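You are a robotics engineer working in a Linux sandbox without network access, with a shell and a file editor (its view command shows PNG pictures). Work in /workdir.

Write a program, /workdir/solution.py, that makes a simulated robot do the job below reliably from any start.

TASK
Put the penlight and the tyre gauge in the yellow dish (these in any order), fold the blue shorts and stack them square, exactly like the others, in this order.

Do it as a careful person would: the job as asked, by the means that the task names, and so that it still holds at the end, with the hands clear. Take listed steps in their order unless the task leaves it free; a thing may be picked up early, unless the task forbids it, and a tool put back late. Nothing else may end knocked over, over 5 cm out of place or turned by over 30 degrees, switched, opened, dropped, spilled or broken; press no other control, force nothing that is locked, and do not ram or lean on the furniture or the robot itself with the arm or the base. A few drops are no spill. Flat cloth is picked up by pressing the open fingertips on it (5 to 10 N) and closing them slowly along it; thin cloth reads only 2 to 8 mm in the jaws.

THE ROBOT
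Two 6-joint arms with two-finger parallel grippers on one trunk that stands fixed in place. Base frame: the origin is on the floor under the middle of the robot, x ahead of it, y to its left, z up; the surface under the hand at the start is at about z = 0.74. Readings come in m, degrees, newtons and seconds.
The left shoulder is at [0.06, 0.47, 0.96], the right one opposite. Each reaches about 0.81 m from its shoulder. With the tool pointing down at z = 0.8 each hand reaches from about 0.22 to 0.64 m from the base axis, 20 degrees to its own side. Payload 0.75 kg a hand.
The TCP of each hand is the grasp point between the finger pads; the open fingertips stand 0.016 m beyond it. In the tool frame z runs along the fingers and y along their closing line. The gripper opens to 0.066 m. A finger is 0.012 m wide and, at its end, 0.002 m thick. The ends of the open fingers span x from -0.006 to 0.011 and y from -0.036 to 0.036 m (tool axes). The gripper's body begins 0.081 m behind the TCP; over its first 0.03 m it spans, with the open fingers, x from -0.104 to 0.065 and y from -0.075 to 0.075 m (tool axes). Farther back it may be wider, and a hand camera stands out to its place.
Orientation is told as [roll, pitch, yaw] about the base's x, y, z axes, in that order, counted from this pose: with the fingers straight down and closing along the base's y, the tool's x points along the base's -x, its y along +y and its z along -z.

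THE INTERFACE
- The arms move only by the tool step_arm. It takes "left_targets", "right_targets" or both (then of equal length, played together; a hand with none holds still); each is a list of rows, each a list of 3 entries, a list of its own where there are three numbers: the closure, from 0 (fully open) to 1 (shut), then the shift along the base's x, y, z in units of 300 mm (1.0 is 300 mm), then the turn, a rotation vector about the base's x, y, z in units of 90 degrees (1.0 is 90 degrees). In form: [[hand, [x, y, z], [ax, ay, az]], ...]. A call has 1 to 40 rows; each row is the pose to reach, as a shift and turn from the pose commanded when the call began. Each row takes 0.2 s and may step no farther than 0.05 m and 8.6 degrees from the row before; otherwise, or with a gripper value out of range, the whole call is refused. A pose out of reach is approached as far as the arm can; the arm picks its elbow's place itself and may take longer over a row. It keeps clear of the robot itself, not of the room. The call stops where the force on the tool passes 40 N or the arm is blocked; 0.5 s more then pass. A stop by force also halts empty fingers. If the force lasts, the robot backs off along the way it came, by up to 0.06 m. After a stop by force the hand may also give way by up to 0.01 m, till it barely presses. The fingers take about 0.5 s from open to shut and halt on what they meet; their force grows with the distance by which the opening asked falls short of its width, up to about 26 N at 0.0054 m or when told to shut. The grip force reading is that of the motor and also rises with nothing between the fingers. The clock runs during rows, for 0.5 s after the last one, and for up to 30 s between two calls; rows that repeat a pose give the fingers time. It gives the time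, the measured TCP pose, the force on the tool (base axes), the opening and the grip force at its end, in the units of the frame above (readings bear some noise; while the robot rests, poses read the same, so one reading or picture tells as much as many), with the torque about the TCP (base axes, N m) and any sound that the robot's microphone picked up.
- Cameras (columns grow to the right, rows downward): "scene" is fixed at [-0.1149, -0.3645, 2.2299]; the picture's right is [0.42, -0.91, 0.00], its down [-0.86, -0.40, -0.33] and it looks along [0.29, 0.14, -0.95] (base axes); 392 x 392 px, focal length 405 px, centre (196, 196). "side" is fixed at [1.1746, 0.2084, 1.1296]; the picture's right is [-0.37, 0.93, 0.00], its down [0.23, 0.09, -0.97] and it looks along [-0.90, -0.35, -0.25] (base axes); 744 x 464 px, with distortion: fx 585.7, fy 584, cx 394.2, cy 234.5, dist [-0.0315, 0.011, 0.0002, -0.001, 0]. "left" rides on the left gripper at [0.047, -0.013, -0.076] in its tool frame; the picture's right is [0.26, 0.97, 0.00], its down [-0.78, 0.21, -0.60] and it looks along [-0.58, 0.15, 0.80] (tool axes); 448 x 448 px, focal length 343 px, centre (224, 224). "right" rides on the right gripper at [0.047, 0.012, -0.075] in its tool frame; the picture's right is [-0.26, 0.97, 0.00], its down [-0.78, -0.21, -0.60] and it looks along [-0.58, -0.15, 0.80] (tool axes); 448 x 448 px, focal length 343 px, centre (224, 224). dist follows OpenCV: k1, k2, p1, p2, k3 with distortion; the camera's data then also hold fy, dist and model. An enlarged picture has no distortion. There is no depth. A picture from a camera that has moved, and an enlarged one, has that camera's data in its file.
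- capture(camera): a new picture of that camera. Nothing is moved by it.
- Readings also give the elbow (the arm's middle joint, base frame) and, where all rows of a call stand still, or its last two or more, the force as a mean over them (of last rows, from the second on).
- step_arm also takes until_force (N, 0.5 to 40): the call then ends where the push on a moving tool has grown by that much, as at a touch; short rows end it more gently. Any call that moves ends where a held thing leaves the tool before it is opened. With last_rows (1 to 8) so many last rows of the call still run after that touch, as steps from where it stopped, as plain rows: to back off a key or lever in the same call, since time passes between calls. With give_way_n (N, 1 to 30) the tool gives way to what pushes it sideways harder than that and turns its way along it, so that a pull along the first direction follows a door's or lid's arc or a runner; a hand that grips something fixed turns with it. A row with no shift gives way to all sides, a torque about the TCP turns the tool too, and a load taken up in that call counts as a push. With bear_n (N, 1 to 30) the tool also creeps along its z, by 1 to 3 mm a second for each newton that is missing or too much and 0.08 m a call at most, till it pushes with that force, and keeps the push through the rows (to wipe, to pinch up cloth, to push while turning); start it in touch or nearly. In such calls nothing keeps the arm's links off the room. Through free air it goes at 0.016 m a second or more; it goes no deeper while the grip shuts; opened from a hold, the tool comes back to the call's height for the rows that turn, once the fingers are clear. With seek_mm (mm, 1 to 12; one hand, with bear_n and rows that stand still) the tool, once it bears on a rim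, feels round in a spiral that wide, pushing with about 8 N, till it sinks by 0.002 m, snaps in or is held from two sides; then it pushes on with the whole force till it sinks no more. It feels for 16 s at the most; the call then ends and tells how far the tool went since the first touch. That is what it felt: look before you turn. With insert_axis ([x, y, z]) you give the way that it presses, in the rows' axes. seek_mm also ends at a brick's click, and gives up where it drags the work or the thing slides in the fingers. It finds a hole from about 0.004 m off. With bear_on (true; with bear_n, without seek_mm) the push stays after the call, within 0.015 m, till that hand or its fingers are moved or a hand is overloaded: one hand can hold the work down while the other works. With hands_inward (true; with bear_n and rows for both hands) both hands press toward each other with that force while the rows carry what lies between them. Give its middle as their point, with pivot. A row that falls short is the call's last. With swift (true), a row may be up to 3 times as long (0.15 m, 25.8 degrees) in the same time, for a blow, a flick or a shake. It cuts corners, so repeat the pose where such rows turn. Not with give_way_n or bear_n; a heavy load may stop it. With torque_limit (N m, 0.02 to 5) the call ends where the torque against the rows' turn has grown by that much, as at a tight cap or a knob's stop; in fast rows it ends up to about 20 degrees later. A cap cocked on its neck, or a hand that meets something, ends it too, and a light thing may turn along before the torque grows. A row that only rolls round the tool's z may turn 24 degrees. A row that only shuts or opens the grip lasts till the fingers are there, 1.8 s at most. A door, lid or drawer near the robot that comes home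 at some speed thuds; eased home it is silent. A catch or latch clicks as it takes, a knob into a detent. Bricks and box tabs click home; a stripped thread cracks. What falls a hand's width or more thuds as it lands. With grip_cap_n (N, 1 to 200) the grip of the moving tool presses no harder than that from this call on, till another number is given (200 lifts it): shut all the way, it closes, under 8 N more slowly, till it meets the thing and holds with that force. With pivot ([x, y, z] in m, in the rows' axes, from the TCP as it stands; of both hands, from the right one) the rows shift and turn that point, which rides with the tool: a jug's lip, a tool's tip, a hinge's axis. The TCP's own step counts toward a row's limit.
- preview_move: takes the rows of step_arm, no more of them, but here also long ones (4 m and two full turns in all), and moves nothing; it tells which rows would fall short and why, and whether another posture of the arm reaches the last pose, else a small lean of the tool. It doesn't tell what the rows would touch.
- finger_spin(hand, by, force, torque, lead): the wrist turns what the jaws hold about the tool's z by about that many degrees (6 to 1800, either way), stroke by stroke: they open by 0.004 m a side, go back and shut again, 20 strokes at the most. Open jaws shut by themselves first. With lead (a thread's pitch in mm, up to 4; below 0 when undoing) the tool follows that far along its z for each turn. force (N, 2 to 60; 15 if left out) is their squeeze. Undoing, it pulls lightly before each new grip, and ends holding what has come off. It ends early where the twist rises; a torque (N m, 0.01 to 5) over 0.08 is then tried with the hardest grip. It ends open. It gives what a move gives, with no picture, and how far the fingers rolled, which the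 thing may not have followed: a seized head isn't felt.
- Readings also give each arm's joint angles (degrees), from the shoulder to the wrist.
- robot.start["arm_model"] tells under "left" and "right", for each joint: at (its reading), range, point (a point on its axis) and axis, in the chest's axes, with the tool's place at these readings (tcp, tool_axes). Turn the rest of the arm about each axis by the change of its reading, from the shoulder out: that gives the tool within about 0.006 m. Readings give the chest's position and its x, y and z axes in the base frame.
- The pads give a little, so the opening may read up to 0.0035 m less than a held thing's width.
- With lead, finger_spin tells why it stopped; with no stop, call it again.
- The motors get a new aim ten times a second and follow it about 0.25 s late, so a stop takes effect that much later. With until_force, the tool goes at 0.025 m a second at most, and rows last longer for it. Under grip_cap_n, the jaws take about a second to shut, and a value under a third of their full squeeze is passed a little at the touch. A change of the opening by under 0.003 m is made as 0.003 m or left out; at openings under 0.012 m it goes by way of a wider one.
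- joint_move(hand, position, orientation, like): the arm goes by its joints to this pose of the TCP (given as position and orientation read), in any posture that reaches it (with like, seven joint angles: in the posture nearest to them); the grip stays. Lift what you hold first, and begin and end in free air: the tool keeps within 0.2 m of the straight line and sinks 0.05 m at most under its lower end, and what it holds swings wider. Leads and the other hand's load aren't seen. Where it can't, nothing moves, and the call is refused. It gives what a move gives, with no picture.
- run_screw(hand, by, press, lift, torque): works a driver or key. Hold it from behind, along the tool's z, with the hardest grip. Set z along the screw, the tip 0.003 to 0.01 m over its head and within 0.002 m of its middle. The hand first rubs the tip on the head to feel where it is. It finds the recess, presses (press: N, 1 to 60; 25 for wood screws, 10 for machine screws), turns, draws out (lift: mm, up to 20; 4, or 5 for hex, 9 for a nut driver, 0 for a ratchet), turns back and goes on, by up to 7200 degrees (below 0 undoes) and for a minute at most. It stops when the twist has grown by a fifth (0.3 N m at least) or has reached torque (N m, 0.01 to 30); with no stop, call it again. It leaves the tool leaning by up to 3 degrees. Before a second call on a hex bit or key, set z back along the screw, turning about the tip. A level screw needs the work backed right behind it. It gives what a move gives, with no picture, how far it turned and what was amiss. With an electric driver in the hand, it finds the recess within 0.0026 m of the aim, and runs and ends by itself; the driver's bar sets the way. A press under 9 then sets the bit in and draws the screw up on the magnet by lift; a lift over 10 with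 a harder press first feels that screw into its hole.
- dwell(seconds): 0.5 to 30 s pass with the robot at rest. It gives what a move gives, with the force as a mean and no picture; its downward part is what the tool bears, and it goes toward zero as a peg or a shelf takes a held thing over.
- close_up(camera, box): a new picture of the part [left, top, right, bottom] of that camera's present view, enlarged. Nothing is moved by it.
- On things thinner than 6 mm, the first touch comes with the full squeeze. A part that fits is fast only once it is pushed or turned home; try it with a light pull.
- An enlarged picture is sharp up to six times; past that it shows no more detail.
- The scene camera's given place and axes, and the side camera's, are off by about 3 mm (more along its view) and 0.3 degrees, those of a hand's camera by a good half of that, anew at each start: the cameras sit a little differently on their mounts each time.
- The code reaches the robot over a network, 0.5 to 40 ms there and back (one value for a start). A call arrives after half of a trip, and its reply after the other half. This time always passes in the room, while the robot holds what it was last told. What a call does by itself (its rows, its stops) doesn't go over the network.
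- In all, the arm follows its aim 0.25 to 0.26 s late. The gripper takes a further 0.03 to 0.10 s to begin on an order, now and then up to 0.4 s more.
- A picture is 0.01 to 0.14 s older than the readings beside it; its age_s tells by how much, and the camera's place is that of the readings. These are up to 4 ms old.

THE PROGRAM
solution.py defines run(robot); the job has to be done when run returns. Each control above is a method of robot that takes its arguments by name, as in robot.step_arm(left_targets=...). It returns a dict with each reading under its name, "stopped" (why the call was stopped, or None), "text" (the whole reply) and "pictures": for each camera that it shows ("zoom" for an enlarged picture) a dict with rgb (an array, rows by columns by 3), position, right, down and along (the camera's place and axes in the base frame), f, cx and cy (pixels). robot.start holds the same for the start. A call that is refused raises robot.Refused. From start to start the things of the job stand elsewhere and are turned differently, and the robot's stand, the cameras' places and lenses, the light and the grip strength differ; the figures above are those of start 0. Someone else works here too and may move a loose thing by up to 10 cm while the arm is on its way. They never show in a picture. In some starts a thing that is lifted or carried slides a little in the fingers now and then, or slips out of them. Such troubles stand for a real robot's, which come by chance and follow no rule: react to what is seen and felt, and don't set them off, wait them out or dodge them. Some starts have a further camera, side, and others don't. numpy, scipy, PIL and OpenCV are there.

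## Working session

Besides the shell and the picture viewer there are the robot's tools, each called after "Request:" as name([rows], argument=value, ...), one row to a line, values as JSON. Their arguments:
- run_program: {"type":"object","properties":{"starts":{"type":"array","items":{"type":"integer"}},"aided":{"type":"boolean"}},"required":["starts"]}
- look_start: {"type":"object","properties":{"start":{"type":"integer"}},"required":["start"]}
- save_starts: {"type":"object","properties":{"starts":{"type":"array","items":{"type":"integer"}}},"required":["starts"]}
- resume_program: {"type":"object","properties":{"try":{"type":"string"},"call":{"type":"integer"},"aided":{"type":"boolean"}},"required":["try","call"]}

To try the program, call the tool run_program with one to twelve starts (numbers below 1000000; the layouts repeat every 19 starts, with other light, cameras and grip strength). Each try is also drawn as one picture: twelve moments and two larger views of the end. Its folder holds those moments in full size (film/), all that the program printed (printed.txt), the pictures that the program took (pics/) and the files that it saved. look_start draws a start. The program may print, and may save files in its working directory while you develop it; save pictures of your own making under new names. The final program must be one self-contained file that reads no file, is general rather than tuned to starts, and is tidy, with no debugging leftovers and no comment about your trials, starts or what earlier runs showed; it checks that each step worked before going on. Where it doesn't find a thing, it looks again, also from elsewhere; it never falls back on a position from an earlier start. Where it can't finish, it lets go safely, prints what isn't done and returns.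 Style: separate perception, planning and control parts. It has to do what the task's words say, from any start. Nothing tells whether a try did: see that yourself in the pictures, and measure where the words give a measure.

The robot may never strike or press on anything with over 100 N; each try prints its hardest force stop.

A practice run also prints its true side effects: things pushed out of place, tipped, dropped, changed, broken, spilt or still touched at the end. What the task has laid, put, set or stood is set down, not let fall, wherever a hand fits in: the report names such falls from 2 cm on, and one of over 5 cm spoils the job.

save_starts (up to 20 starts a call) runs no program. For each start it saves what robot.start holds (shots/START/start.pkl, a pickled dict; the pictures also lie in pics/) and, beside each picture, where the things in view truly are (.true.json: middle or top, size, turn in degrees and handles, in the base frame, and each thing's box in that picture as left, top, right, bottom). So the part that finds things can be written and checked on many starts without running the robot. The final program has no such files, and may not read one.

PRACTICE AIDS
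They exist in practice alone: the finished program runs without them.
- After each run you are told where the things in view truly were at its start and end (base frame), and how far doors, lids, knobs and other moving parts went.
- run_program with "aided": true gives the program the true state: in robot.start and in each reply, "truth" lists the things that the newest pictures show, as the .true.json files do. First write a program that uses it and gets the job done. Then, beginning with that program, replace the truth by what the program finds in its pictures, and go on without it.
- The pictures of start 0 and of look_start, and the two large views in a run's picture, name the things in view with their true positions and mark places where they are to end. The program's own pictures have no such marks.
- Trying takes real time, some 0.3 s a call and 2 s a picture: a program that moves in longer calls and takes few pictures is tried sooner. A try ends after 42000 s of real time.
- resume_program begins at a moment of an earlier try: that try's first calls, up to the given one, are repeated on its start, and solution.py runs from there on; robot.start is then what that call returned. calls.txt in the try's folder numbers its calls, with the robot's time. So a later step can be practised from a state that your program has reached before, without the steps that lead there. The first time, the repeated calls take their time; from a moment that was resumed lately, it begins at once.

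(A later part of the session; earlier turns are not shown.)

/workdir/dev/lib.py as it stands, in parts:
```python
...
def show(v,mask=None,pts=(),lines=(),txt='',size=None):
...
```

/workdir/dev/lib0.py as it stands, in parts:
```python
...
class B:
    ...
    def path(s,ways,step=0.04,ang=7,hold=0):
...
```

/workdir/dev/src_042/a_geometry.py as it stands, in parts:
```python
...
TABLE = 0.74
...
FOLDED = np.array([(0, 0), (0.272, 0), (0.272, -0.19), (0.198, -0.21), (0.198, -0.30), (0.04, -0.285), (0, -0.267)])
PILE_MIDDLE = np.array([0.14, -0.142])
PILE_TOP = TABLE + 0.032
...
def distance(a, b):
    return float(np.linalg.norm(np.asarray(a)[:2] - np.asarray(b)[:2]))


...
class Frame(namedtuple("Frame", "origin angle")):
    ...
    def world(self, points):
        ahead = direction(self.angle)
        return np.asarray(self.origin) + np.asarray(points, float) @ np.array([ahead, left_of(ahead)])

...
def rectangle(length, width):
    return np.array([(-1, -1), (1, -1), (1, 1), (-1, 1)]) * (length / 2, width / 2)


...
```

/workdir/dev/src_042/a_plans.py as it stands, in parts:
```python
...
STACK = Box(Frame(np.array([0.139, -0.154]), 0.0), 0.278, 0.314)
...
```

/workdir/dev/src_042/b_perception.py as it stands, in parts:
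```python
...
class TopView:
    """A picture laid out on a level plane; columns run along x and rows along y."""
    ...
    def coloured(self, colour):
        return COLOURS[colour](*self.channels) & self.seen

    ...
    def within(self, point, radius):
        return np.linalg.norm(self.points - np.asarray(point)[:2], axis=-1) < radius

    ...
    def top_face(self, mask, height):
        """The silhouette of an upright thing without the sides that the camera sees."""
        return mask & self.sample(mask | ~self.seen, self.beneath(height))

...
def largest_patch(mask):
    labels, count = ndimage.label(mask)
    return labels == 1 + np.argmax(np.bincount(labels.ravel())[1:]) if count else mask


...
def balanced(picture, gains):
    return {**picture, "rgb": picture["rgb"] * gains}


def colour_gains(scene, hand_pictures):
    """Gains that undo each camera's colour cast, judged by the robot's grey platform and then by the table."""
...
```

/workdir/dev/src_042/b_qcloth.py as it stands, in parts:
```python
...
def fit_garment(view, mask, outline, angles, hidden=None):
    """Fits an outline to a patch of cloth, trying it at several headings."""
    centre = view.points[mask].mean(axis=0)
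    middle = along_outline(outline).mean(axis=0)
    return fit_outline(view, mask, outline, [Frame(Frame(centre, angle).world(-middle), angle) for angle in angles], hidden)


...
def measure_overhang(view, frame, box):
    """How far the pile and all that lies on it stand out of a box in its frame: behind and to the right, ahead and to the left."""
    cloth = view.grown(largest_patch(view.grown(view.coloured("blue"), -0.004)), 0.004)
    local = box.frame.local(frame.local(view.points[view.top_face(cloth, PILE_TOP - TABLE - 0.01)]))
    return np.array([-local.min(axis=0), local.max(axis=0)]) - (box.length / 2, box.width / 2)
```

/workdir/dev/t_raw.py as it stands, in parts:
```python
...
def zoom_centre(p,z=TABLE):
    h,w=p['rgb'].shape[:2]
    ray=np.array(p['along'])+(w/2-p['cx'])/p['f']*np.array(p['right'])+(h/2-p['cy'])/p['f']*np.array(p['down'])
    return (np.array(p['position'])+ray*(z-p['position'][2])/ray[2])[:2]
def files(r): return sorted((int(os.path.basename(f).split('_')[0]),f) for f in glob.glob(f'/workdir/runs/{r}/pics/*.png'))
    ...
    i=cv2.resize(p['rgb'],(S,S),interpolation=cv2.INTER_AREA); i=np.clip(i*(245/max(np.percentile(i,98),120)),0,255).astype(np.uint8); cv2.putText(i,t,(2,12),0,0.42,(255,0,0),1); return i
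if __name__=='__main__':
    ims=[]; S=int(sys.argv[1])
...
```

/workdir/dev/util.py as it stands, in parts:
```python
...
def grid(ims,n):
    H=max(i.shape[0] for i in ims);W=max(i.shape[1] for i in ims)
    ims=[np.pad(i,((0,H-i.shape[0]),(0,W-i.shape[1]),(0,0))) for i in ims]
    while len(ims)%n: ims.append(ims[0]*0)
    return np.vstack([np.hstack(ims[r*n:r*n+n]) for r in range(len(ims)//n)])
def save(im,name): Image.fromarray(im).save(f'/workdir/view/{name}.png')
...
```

```bash
cd /workdir; cat > dev/t_rf.py <<'E'
# t_rf.py RUN size ncol : (final builds) every lay turned square with its overhang, and the stack at the end
src=open('/workdir/dev/t_raw.py').read().split("if __name__")[0]; exec(src)
S=int(sys.argv[2]); ims=[]
def gains_of(F):
    sc=pic([f for n,f in F if 'scene' in f and n>0][0])
    return colour_gains(sc,{})['scene']
def fit_pile(p,turns=(-20,0,20,40)):
    c=zoom_centre(p,PILE_TOP)
    for _ in range(2):
        v=TopView(p,c,0.27,PILE_TOP,0.002); m=largest_patch(v.coloured('blue')&v.within(c,0.26)); c=v.points[m].mean(axis=0)
    return fit_garment(v,v.top_face(m,PILE_TOP-TABLE-0.01),FOLDED,np.array(turns))
def sq(p,F,txt):
    v=TopView(p,F.world(STACK.frame.origin),0.2,PILE_TOP+0.008,0.001)
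    im=show(v,lines=[F.world(STACK.frame.world(rectangle(STACK.length,STACK.width)))],size=S)
    im=cv2.warpAffine(im,cv2.getRotationMatrix2D((S/2,S/2),-F.angle,1),(S,S)); cv2.putText(im,txt,(2,12),0,0.42,(255,0,0),1); return im
for d in sorted(glob.glob(f'/workdir/runs/{sys.argv[1]}')):
    r=os.path.basename(d); F=files(r); g=gains_of(F); P=lambda f:balanced(pic(f),g)
    last=None
    for i in range(2,len(F)):
        (a,fa),(b,fb)=F[i-1],F[i]
        if 'zoom' in fa and 'zoom' in fb and 'zoom' in F[i-2][1] and b-a>17 and a>250 and a-F[i-2][0]<14:
            pa,pb=P(fa),P(fb); ca,cb=zoom_centre(pa,PILE_TOP),zoom_centre(pb,PILE_TOP)
            if distance(ca,cb)<0.05 and ca[1]<-0.06:
                fr,mis=fit_pile(pa)
                oh=np.rint(1000*measure_overhang(TopView(pb,fr.world(PILE_MIDDLE),0.27,PILE_TOP+0.006,0.0015),fr,STACK)).astype(int).ravel()
                ims.append(sq(pb,fr,f'{r[-3:]} #{b} {oh}')); last=b; print(r,b,oh,round(mis,4))
save(grid(ims,int(sys.argv[3])),'a')
E
python3 dev/t_rf.py '042_start*' 340 4
```

```text
042_start315 431 [-2 -7  5  4] 0.0042
042_start316 504 [-1 -7  0  4] 0.0036
042_start318 337 [11  8  0  1] 0.0034
042_start319 380 [22 14  2  1] 0.0034
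042_start319 624 [ 1 -8  3  8] 0.0033
042_start320 360 [ 2 -8 -5  0] 0.0024
042_start321 328 [15 -7  0 10] 0.0029
042_start322 772 [-1 -8 11 11] 0.0049
042_start323 347 [-1 -8  3  6] 0.0037
042_start324 357 [ 4 -4  0  6] 0.0031
042_start326 397 [ 0 -5  0  6] 0.0036
```

View /workdir/view/a.png

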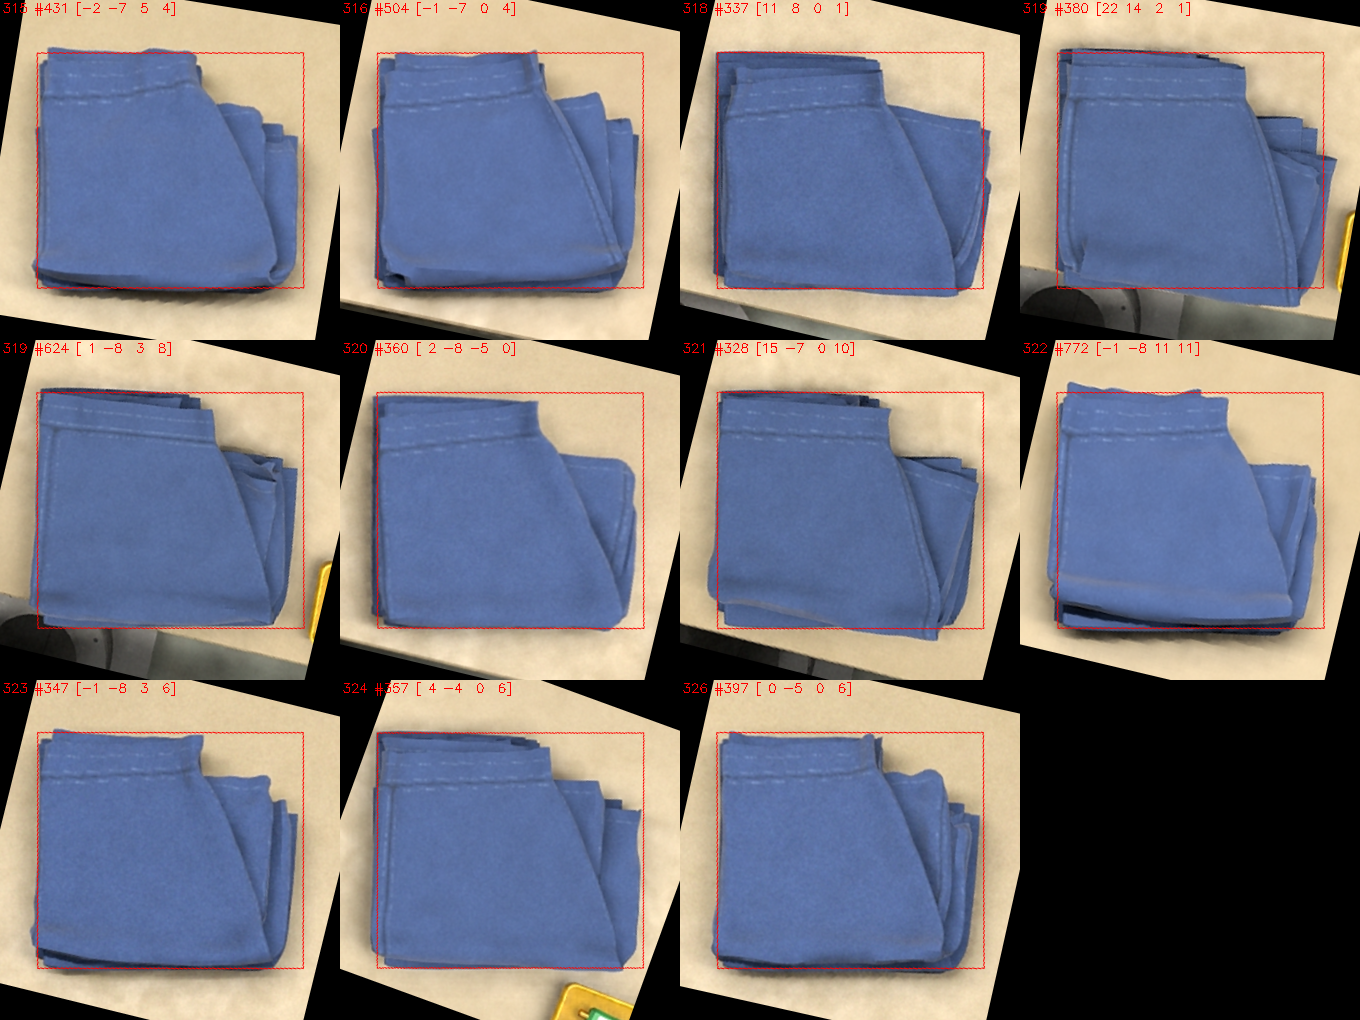

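```bash
cd /workdir; python3 dev/t_raw.py 270 5 042_start318:6:6 042_start318:126:149 042_start318:373:376; cp view/a.png view/b.png;  python3 dev/t_raw.py 170 9 042_start317:150:1100; ls runs/042_start317/pics | grep png | tail -3
```

```text
994_zoom.png
995_zoom.png
996_zoom.png
```

View /workdir/view/b.png

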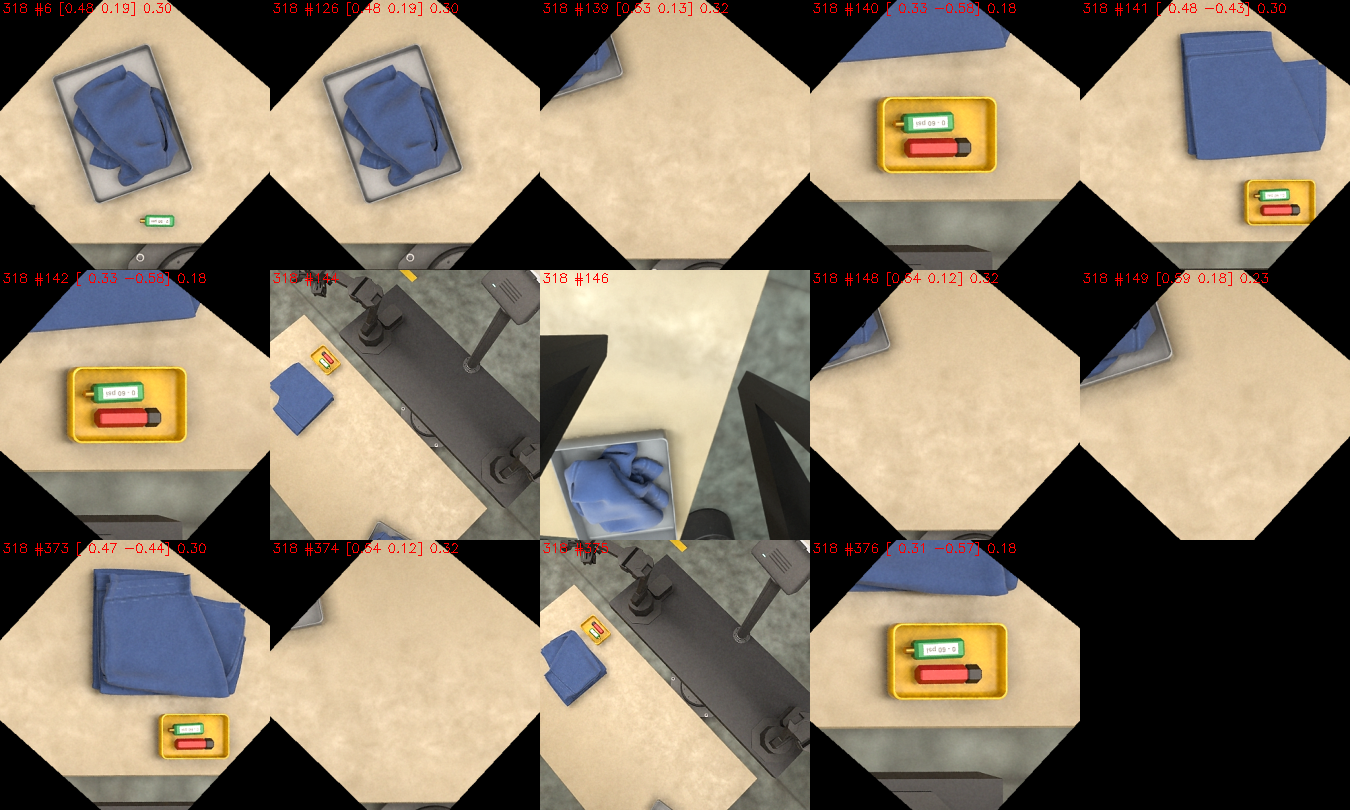

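View /workdir/view/a.png

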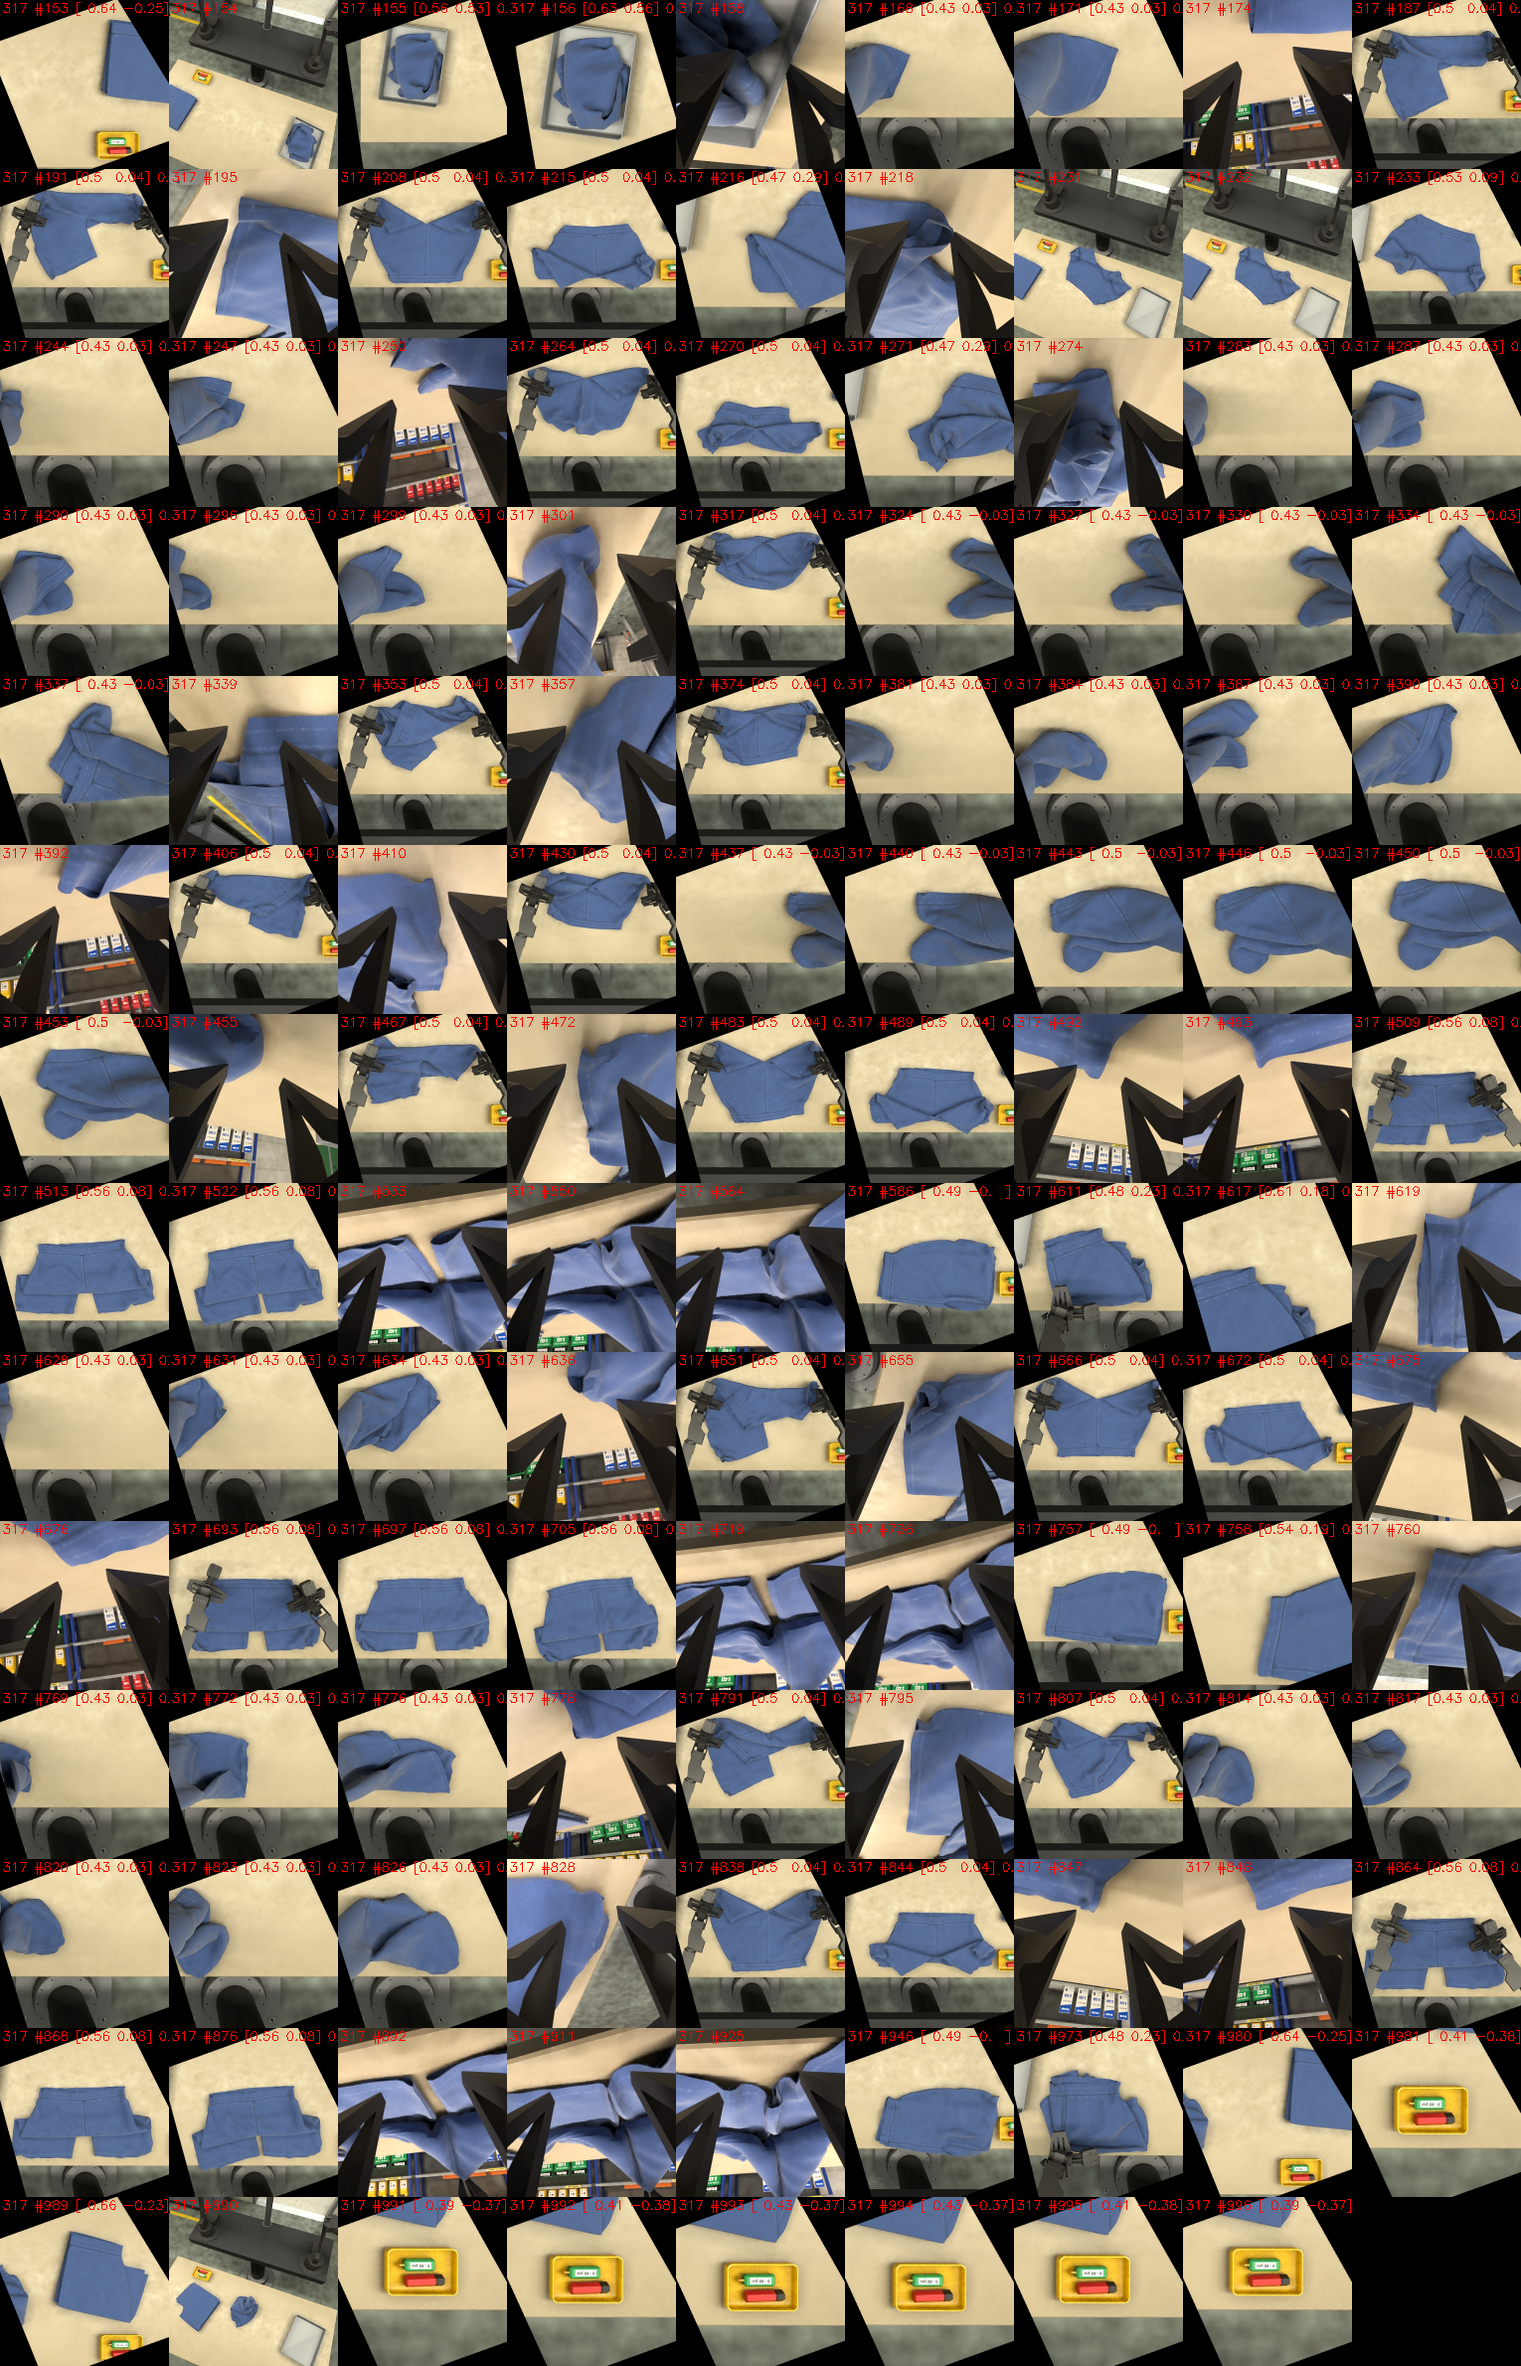

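```bash
cd /workdir; python3 dev/t_raw.py 300 5 042_start317:215:215 042_start317:522:611 042_start317:705:757 042_start317:876:973 042_start325:250:302
```

```text
(no output)
```

View /workdir/view/a.png

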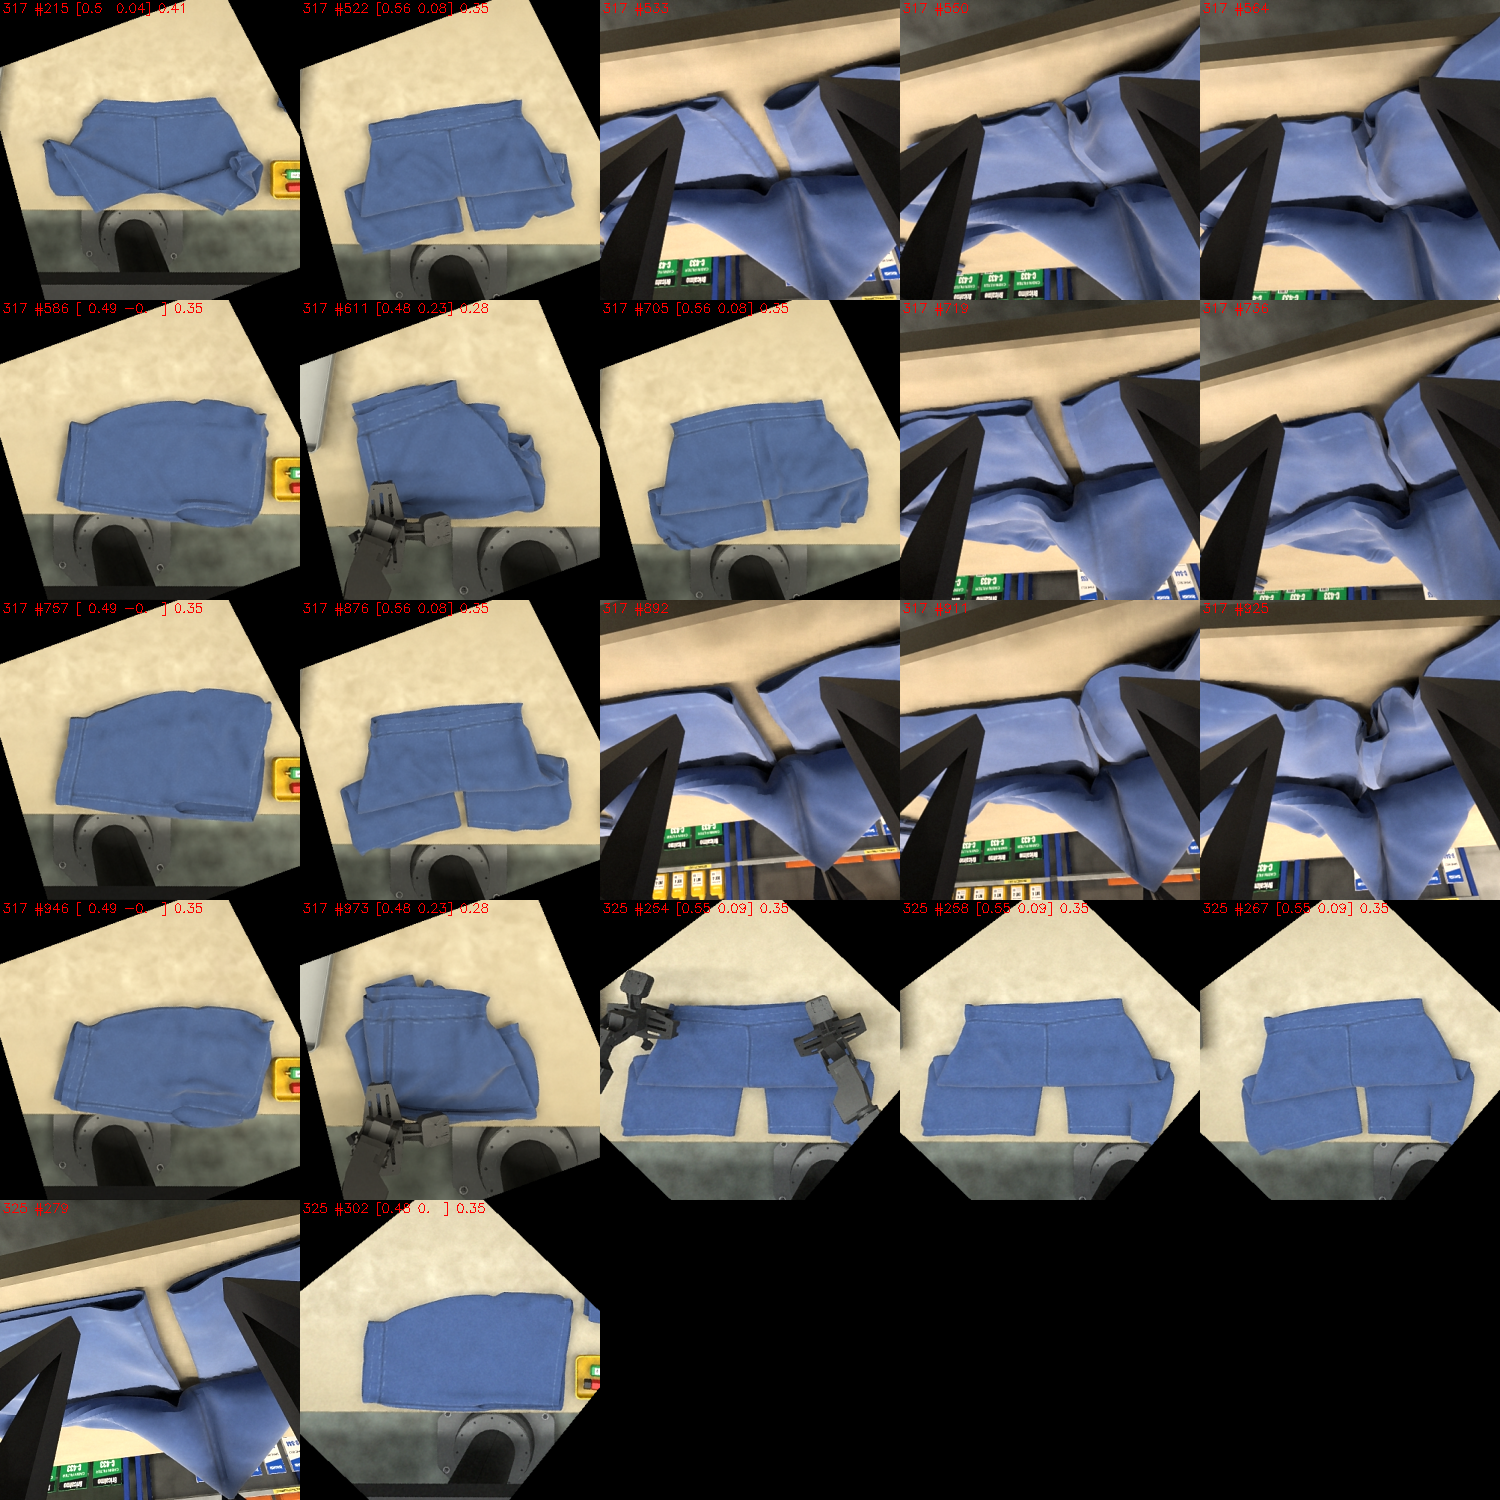

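```bash
cd /workdir; cat dev/t_hm.py; echo ------; cat dev/t_hm2.py; echo -----; cat dev/t_hm3.py; sed -n 1,40p dev/stages.py; python3 dev/t_hm.py '04[01]_start*' 2>&1 | tail -60
```

```text
# collects every hem refind with what was expected
src=open('/workdir/dev/stages.py').read().split("if __name")[0]; exec(src)
import pickle
D=[]
for d in runs(sys.argv[1]):
    L=open(d+'/log.txt').read().split('\n'); P={q['n']:q for q in pics_of(d)}; cur=[]; first=list(P.values())[0]
    hp={h:pic(d+f'/pics/000_{h}.png') for h in HANDS}; g=colour_gains(pic(first['file']),hp)['right']
    for i,l in enumerate(L):
        if '= inner_hem_corners [' in l: scene=np.array(eval(l.split('corners')[1])); cur=[]; acts=''
        m=re.match(r'#\d+ \[[^\]]*\] (\S+)',l)
        if m and ('close_gap<' in m[1][:11] or 'put_back<' in m[1][:10] or m[1].startswith('pinch<take_hems')): acts+=' '+m[1][:5]+re.search(r' o([\d.]+)',l)[1]
        if m and '| r' in l: last=l
        if '= refind_hem' in l:
            n=int(re.match(r'#(\d+)',L[i-1])[1]); cur.append(dict(name=f'{d[-3:]}#{n}',file=P[n]['file'],got=np.array(eval(l.split('corners')[1])),acts=acts,gain=g)); acts=''
        if '= measure_strip' in l:
            mf=float(re.search(r', ([\d.]+)\)$',l)[1]); D.append(dict(scene=scene,views=cur,mf=mf))
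            f=lambda c:f"({c[0,0]*1000:.0f},{c[1,0]*1000:.0f} y{c[:,1].mean()*1000:.0f} g{np.diff(c[:,1])[0]*1000:.0f})"
            print(cur[0]['name'],mf,f(scene),*[v['acts']+' '+f(v['got']) for v in cur],acts)
pickle.dump(D,open('/tmp/hems.pkl','wb'))
------
exec(open('/workdir/dev/lib.py').read())
import pickle
D=pickle.load(open('/tmp/hems.pkl','rb')); ims=[]; S=250
for e in D:
    for a,b in zip(e['views'],e['views'][1:]):
        if b is not e['views'][-1]: continue
        c=a['got'].mean(0); v=TopView(balanced(pic(b['file']),b['gain']),c+(0.01,0),0.0625,TABLE+0.005,0.0005)
        im=show(v,size=S,pts=b['got'],lines=[a['got']],txt=f"{b['name']} {e['mf']}"); ims.append((e['mf'],im))
ims.sort(key=lambda e:-e[0]); save(grid([i for _,i in ims],6),'a')
-----
exec(open('/workdir/dev/lib.py').read())
import pickle
D=pickle.load(open('/tmp/hems.pkl','rb')); ims=[]; S=250
for e in D:
    for a,b in zip(e['views'],e['views'][1:]):
        if b is not e['views'][-1]: continue
        c=a['got'].mean(0); p=balanced(pic(b['file']),b['gain']); ex=a['got'].copy(); ex[:,1]=c[1]+np.array([-.004,.004])
        got=refind_hem_corners(TopView(p,c,0.12,TABLE+0.005,0.001),ex,0.035)
        v=TopView(p,c+(0.01,0),0.0625,TABLE+0.005,0.0005)
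        im=show(v,size=S,pts=got,txt=f"{b['name']} {e['mf']}"); ims.append((e['mf'],im))
ims.sort(key=lambda e:-e[0]); save(grid([i for _,i in ims],6),'a')
# stages.py RUN size stage... : top views of the scene zooms that belong to given stages, one row per start
exec(open('/workdir/dev/lib.py').read())
def pics_of(d):
    "(call number, camera, file) for each picture that the program took"
    L=open(d+'/log.txt').read().split('\n'); fs=[f for f in sorted(glob.glob(d+'/pics/*.png'),key=lambda f:int(os.path.basename(f).split('_')[0])) if not os.path.basename(f).startswith('000')]
    out=[]; stage='start'; last=''
    for i,l in enumerate(L):
        if l.startswith('STAGE'): stage=l.split()[1]
        m=re.match(r'#(\d+) (capture|close_up) (\w+)',l)
        if m: out.append(dict(n=int(m[1]),cam='zoom' if m[2]=='close_up' else m[3],stage=stage,file=fs[len(out)],after=last,next=L[i+1],line=l))
        m=re.match(r'#\d+ \[[^\]]*\] (\S+)',l)
        if m: last=m[1]
    return out
def runs(r): return [d for x in r.split(',') for d in sorted(glob.glob(f'/workdir/runs/{x}' if 'start' in x else f'/workdir/runs/{x}*'))]
def zoom_view(p,half=None,z=TABLE+0.005,cell=0.002):
    c=p['position']+(lambda d:d*(z-p['position'][2])/d[2])(p['along']+(p['rgb'].shape[1]/2-p['cx'])/p['f']*p['right']+(p['rgb'].shape[0]/2-p['cy'])/p['f']*p['down'])
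    return TopView(p,c[:2],half or 0.33,z,cell)
if __name__=='__main__':
    S=int(sys.argv[2]); ncol=int(sys.argv[3]); ims=[]
    for d in runs(sys.argv[1]):
        P=pics_of(d); row=[]
        for spec in sys.argv[4:]:
            st,cam,k=spec.split(':'); sel=[q for q in P if q['stage']==st and q['cam']==cam]
            try: q=sel[int(k)]
            except IndexError: row.append(np.zeros((S,S,3),np.uint8)); continue
            p=pic(q['file']); t=f"{d.split('start')[1]} {st} #{q['n']}"
            if cam=='zoom': row.append(show(zoom_view(p),txt=t,size=S))
            else:
                i=cv2.resize(p['rgb'],(S,S),interpolation=cv2.INTER_AREA); i=np.clip(i*(245/max(np.percentile(i,98),120)),0,255).astype(np.uint8); cv2.putText(i,t,(2,12),0,0.42,(255,0,0),1); row.append(i)
        if any(r.any() for r in row): ims+=row
    save(grid(ims,ncol),'a')
248#233 0.02 (300,296 y69 g24)  (285,272 y77 g22)  close0.0504 close0.0499 close0.0528 (288,279 y78 g0)  pinch0.0092
248#351 0.008 (300,298 y60 g30)  (284,279 y66 g33)  close0.0405 close0.04 close0.04 (288,277 y72 g0)  pinch0.0033
252#232 0.004 (294,288 y58 g22)  (287,276 y72 g20)  pinch0.0035
252#491 0.006 (314,308 y47 g20)  (308,306 y60 g21)  pinch0.0037
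255#233 0.007 (380,378 y42 g22)  (382,380 y18 g25)  close0.0472 close0.0498 close0.0498 (384,379 y22 g0)  pinch0.0033
255#438 0.006 (398,396 y26 g26)  (404,401 y3 g26)  close0.0472 close0.0467 close0.0467 (404,411 y-7 g0)  pinch0.0046
260#216 0.02 (376,372 y60 g22)  (369,368 y46 g19)  pinch0.0 put_b0.0499 put_b0.0502 (368,356 y48 g0)  pinch0.0035
260#342 0.007 (352,350 y48 g30)  (349,347 y35 g24)  close0.049 close0.0486 close0.0486 (353,348 y41 g0)  pinch0.0038
260#478 0.006 (358,356 y50 g26)  (355,350 y36 g26)  close0.0483 close0.0454 close0.0486 (360,354 y42 g0)  pinch0.0042
270#235 0.004 (298,298 y57 g20)  (296,299 y46 g20)  pinch0.0043
270#384 0.005 (312,312 y61 g32)  (311,315 y50 g36)  close0.0384 close0.0365 close0.0386 (314,310 y52 g0)  pinch0.0029 put_b0.0497 put_b0.0499 (312,319 y43 g0)  pinch0.0048
274#233 0.009 (350,348 y94 g22)  (357,348 y80 g21)  pinch0.0045
274#392 0.01 (372,370 y79 g24)  (375,369 y66 g27)  close0.0475 close0.047 close0.047 (381,376 y68 g19)  pinch0.003 put_b0.0503 put_b0.0505 (376,382 y56 g0)  pinch0.0045
279#264 0.023 (364,360 y43 g28)  (355,352 y38 g25)  close0.0475 close0.0473 close0.0473 (356,350 y42 g0)  pinch0.0021 put_b0.0496 put_b0.0498 (360,346 y41 g0)  pinch0.0015 put_b0.0491 put_b0.0496 (347,326 y49 g0)  pinch0.0036
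279#413 0.006 (386,382 y71 g32)  (376,372 y63 g34)  close0.0384 close0.0407 close0.0407 (377,378 y66 g15)  pinch0.0036
280#212 0.004 (306,298 y59 g20)  (303,305 y64 g19)  pinch0.0039
287#278 0.005 (352,350 y73 g24)  put_b0.045 put_b0.0454 (369,365 y88 g25)  close0.0482 close0.0478 close0.0477 close0.0477 (372,360 y94 g0)  pinch0.004
293#271 0.004 (342,340 y27 g24)  (350,347 y4 g27)  close0.0451 close0.048 close0.048 (350,344 y9 g0)  pinch0.0043
293#419 0.005 (388,384 y57 g24)  (399,393 y37 g23)  close0.0507 close0.0508 close0.0508 (398,392 y47 g0)  pinch0.0036
293#569 0.006 (402,390 y17 g24)  (410,397 y-4 g24)  close0.0503 close0.0498 close0.0498 (409,400 y-5 g7)  pinch0.0034
298#220 0.004 (362,362 y22 g22)  (355,360 y16 g20)  pinch0.0032
234#238 0.003 (298,296 y62 g18)  (294,292 y60 g18)  pinch0.0035
304#215 0.003 (294,292 y85 g20)  (291,288 y72 g16)  pinch0.0031 put_b0.05 put_b0.0502 (283,292 y58 g0)  pinch0.0043
305#241 0.003 (302,300 y57 g20)  (295,294 y64 g21)  pinch0.0035
306#231 0.014 (374,370 y78 g18)  (377,372 y78 g20)  pinch0.008
306#361 0.004 (366,360 y51 g24)  (378,361 y48 g27)  close0.0471 close0.0471 close0.0467 (368,356 y47 g0)  pinch0.0046
307#253 0.018 (298,290 y61 g28)  (295,288 y60 g23)  close0.0508 close0.0511 close0.0511 (296,288 y56 g0)  pinch0.0036
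307#379 0.005 (294,288 y53 g28)  (293,287 y53 g29)  close0.0454 close0.0446 close0.0446 (294,286 y55 g0)  pinch0.004
308#226 0.005 (306,308 y39 g20)  (300,308 y26 g19)  pinch0.0037
308#392 0.005 (304,302 y70 g22)  (305,304 y55 g26)  close0.0484 close0.0457 close0.0488 (306,302 y58 g0)  pinch0.0042
309#252 0.017 (292,290 y74 g26)  (296,285 y78 g23)  close0.0493 close0.0491 close0.0522 (297,290 y83 g0)  pinch0.0038
309#460 0.008 (298,294 y52 g30)  (301,297 y57 g30)  close0.0428 close0.0427 close0.0425 (303,294 y57 g0)  pinch0.0045
309#608 0.022 (310,308 y36 g22)  (310,315 y42 g23)  close0.0509 close0.0506 close0.0506 (312,298 y57 g0)  pinch0.0032
309#729 0.017 (298,296 y71 g28)  (298,298 y76 g29)  close0.0434 close0.0434 close0.0463 (300,290 y91 g0)  pinch0.0043
309#964 0.008 (300,296 y58 g22)  (298,300 y64 g24)  close0.0493 close0.0497 close0.0497 (302,298 y70 g0)  pinch0.0043
310#223 0.006 (302,298 y52 g22)  (294,294 y56 g23)  close0.0514 close0.0488 close0.0517 (298,294 y60 g0)  pinch0.0034
311#214 0.016 (298,292 y75 g24)  (302,291 y77 g22)  close0.0506 close0.0504 close0.0501 (298,290 y81 g0)  pinch0.0035
311#363 0.005 (300,300 y70 g26)  (300,299 y70 g30)  close0.0437 close0.0435 close0.0435 (302,294 y70 g0)  pinch0.0044
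312#230 0.004 (356,350 y62 g22)  (367,360 y46 g22)  close0.0505 close0.0502 close0.0502 (369,360 y50 g0)  pinch0.004
313#242 0.003 (298,292 y60 g22)  (303,295 y59 g24)  close0.0502 close0.0497 close0.0497 (301,292 y58 g0)  pinch0.0038
313#507 0.004 (298,294 y59 g24)  (299,302 y58 g21)  pinch0.0038
314#213 0.003 (298,294 y58 g18)  (292,291 y60 g20)  pinch0.0038
```

```bash
cd /workdir; python3 - <<'E'
import re,glob,os
for s in ['317']:
    L=[l.split() for l in open(f'runs/042_start{s}/calls.txt')]
    N=sorted(int(os.path.basename(f).split('_')[0]) for f in glob.glob(f'runs/042_start{s}/pics/*.png')); N=[n for n in N if n>0]
    C=[i for i,l in enumerate(L) if l[3]!='step_arm']
    print(len(N),len(C))
    m=dict(zip(N[::-1],C[::-1]))
    for a,b in((533,550),(550,564),(564,586),(719,736),(736,757),(892,911),(911,925),(925,946)):
        print(a,b,m[a]+1,[round(float(L[i+1][1])-float(L[i][1]),1) for i in range(m[a],m[b])])
E
grep -n "refind_hem" runs/041_start309/log.txt | head; awk '/refind_hem/{c++} c==1' runs/041_start309/log.txt | head -24 | cut -c1-260
```

```text
165 165
533 550 482 [0.9, 1.5, 0.7, 1.7, 1.8, 1.7, 5.5, 1.2, 1.0, 1.6, 1.3, 0.7, 1.1, 1.5, 0.7, 0.0]
550 564 498 [1.0, 1.5, 0.7, 1.7, 2.1, 1.8, 2.3, 1.2, 1.3, 0.7, 1.2, 1.0, 0.8, 0.0]
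564 586 512 [0.8, 1.5, 0.7, 0.7, 2.1, 2.2, 2.1, 2.5, 1.3, 3.9, 0.7, 0.7, 0.7, 0.7, 0.9, 3.1, 4.8, 2.4, 0.9, 4.8, 0.0]
719 736 661 [0.9, 1.6, 0.7, 1.8, 1.7, 1.7, 5.6, 1.2, 0.9, 1.1, 1.3, 0.8, 0.7, 0.9, 0.9, 1.3, 0.0]
736 757 678 [0.7, 1.5, 0.7, 1.8, 2.1, 2.1, 2.5, 1.3, 3.9, 0.7, 0.7, 0.8, 0.7, 0.8, 3.2, 4.6, 2.4, 0.9, 4.7, 0.0]
892 911 829 [0.8, 1.5, 0.7, 1.7, 1.8, 1.7, 0.7, 5.5, 0.9, 5.6, 1.2, 0.9, 1.3, 1.6, 0.7, 1.1, 1.0, 1.2, 0.0]
911 925 848 [1.0, 1.5, 0.7, 1.7, 2.2, 1.7, 2.5, 1.1, 1.3, 0.8, 0.9, 0.9, 1.2, 0.0]
925 946 862 [0.8, 1.5, 0.7, 2.1, 2.2, 2.1, 2.5, 1.4, 4.0, 0.7, 0.7, 0.8, 0.9, 0.7, 3.2, 4.8, 2.4, 1.1, 4.7, 0.0]
324:#251 [345.3 rt1485] refind_hems<take_hems | r [0.274 0.064 0.802] e[  0 -10 -11] F[ 2  6 -2] o0.0661 g0 y3 t20
326:   = refind_hem_corners [[0.296, 0.067], [0.285, 0.09]]
337:#263 [358.9 rt1582] refind_hems<take_hems | r [0.272 0.069 0.795] e[ -1  -9 -18] F[ 1  8 -3] o0.0661 g0 y11 t19
339:   = refind_hem_corners [[0.297, 0.083], [0.29, 0.083]]
597:#459 [737.1 rt4199] refind_hems<take_hems | r [0.277 0.044 0.803] e[  0  -8 -11] F[ 2  7 -1] o0.0655 g0 y4 t8
599:   = refind_hem_corners [[0.301, 0.042], [0.297, 0.072]]
609:#470 [750.7 rt4283] refind_hems<take_hems | r [0.28  0.044 0.795] e[  1 -13 -19] F[ 3  8 -1] o0.0661 g0 y5 t12
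611:   = refind_hem_corners [[0.303, 0.057], [0.294, 0.057]]
787:#607 [1008.6 rt5517] refind_hems<take_hems | r [0.289 0.027 0.799] e[ -1  -9 -15] F[ 3  7 -2] o0.0655 g0 y2 t4
789:   = refind_hem_corners [[0.31, 0.031], [0.315, 0.054]]
#251 [345.3 rt1485] refind_hems<take_hems | r [0.274 0.064 0.802] e[  0 -10 -11] F[ 2  6 -2] o0.0661 g0 y3 t20
#252 capture right
```

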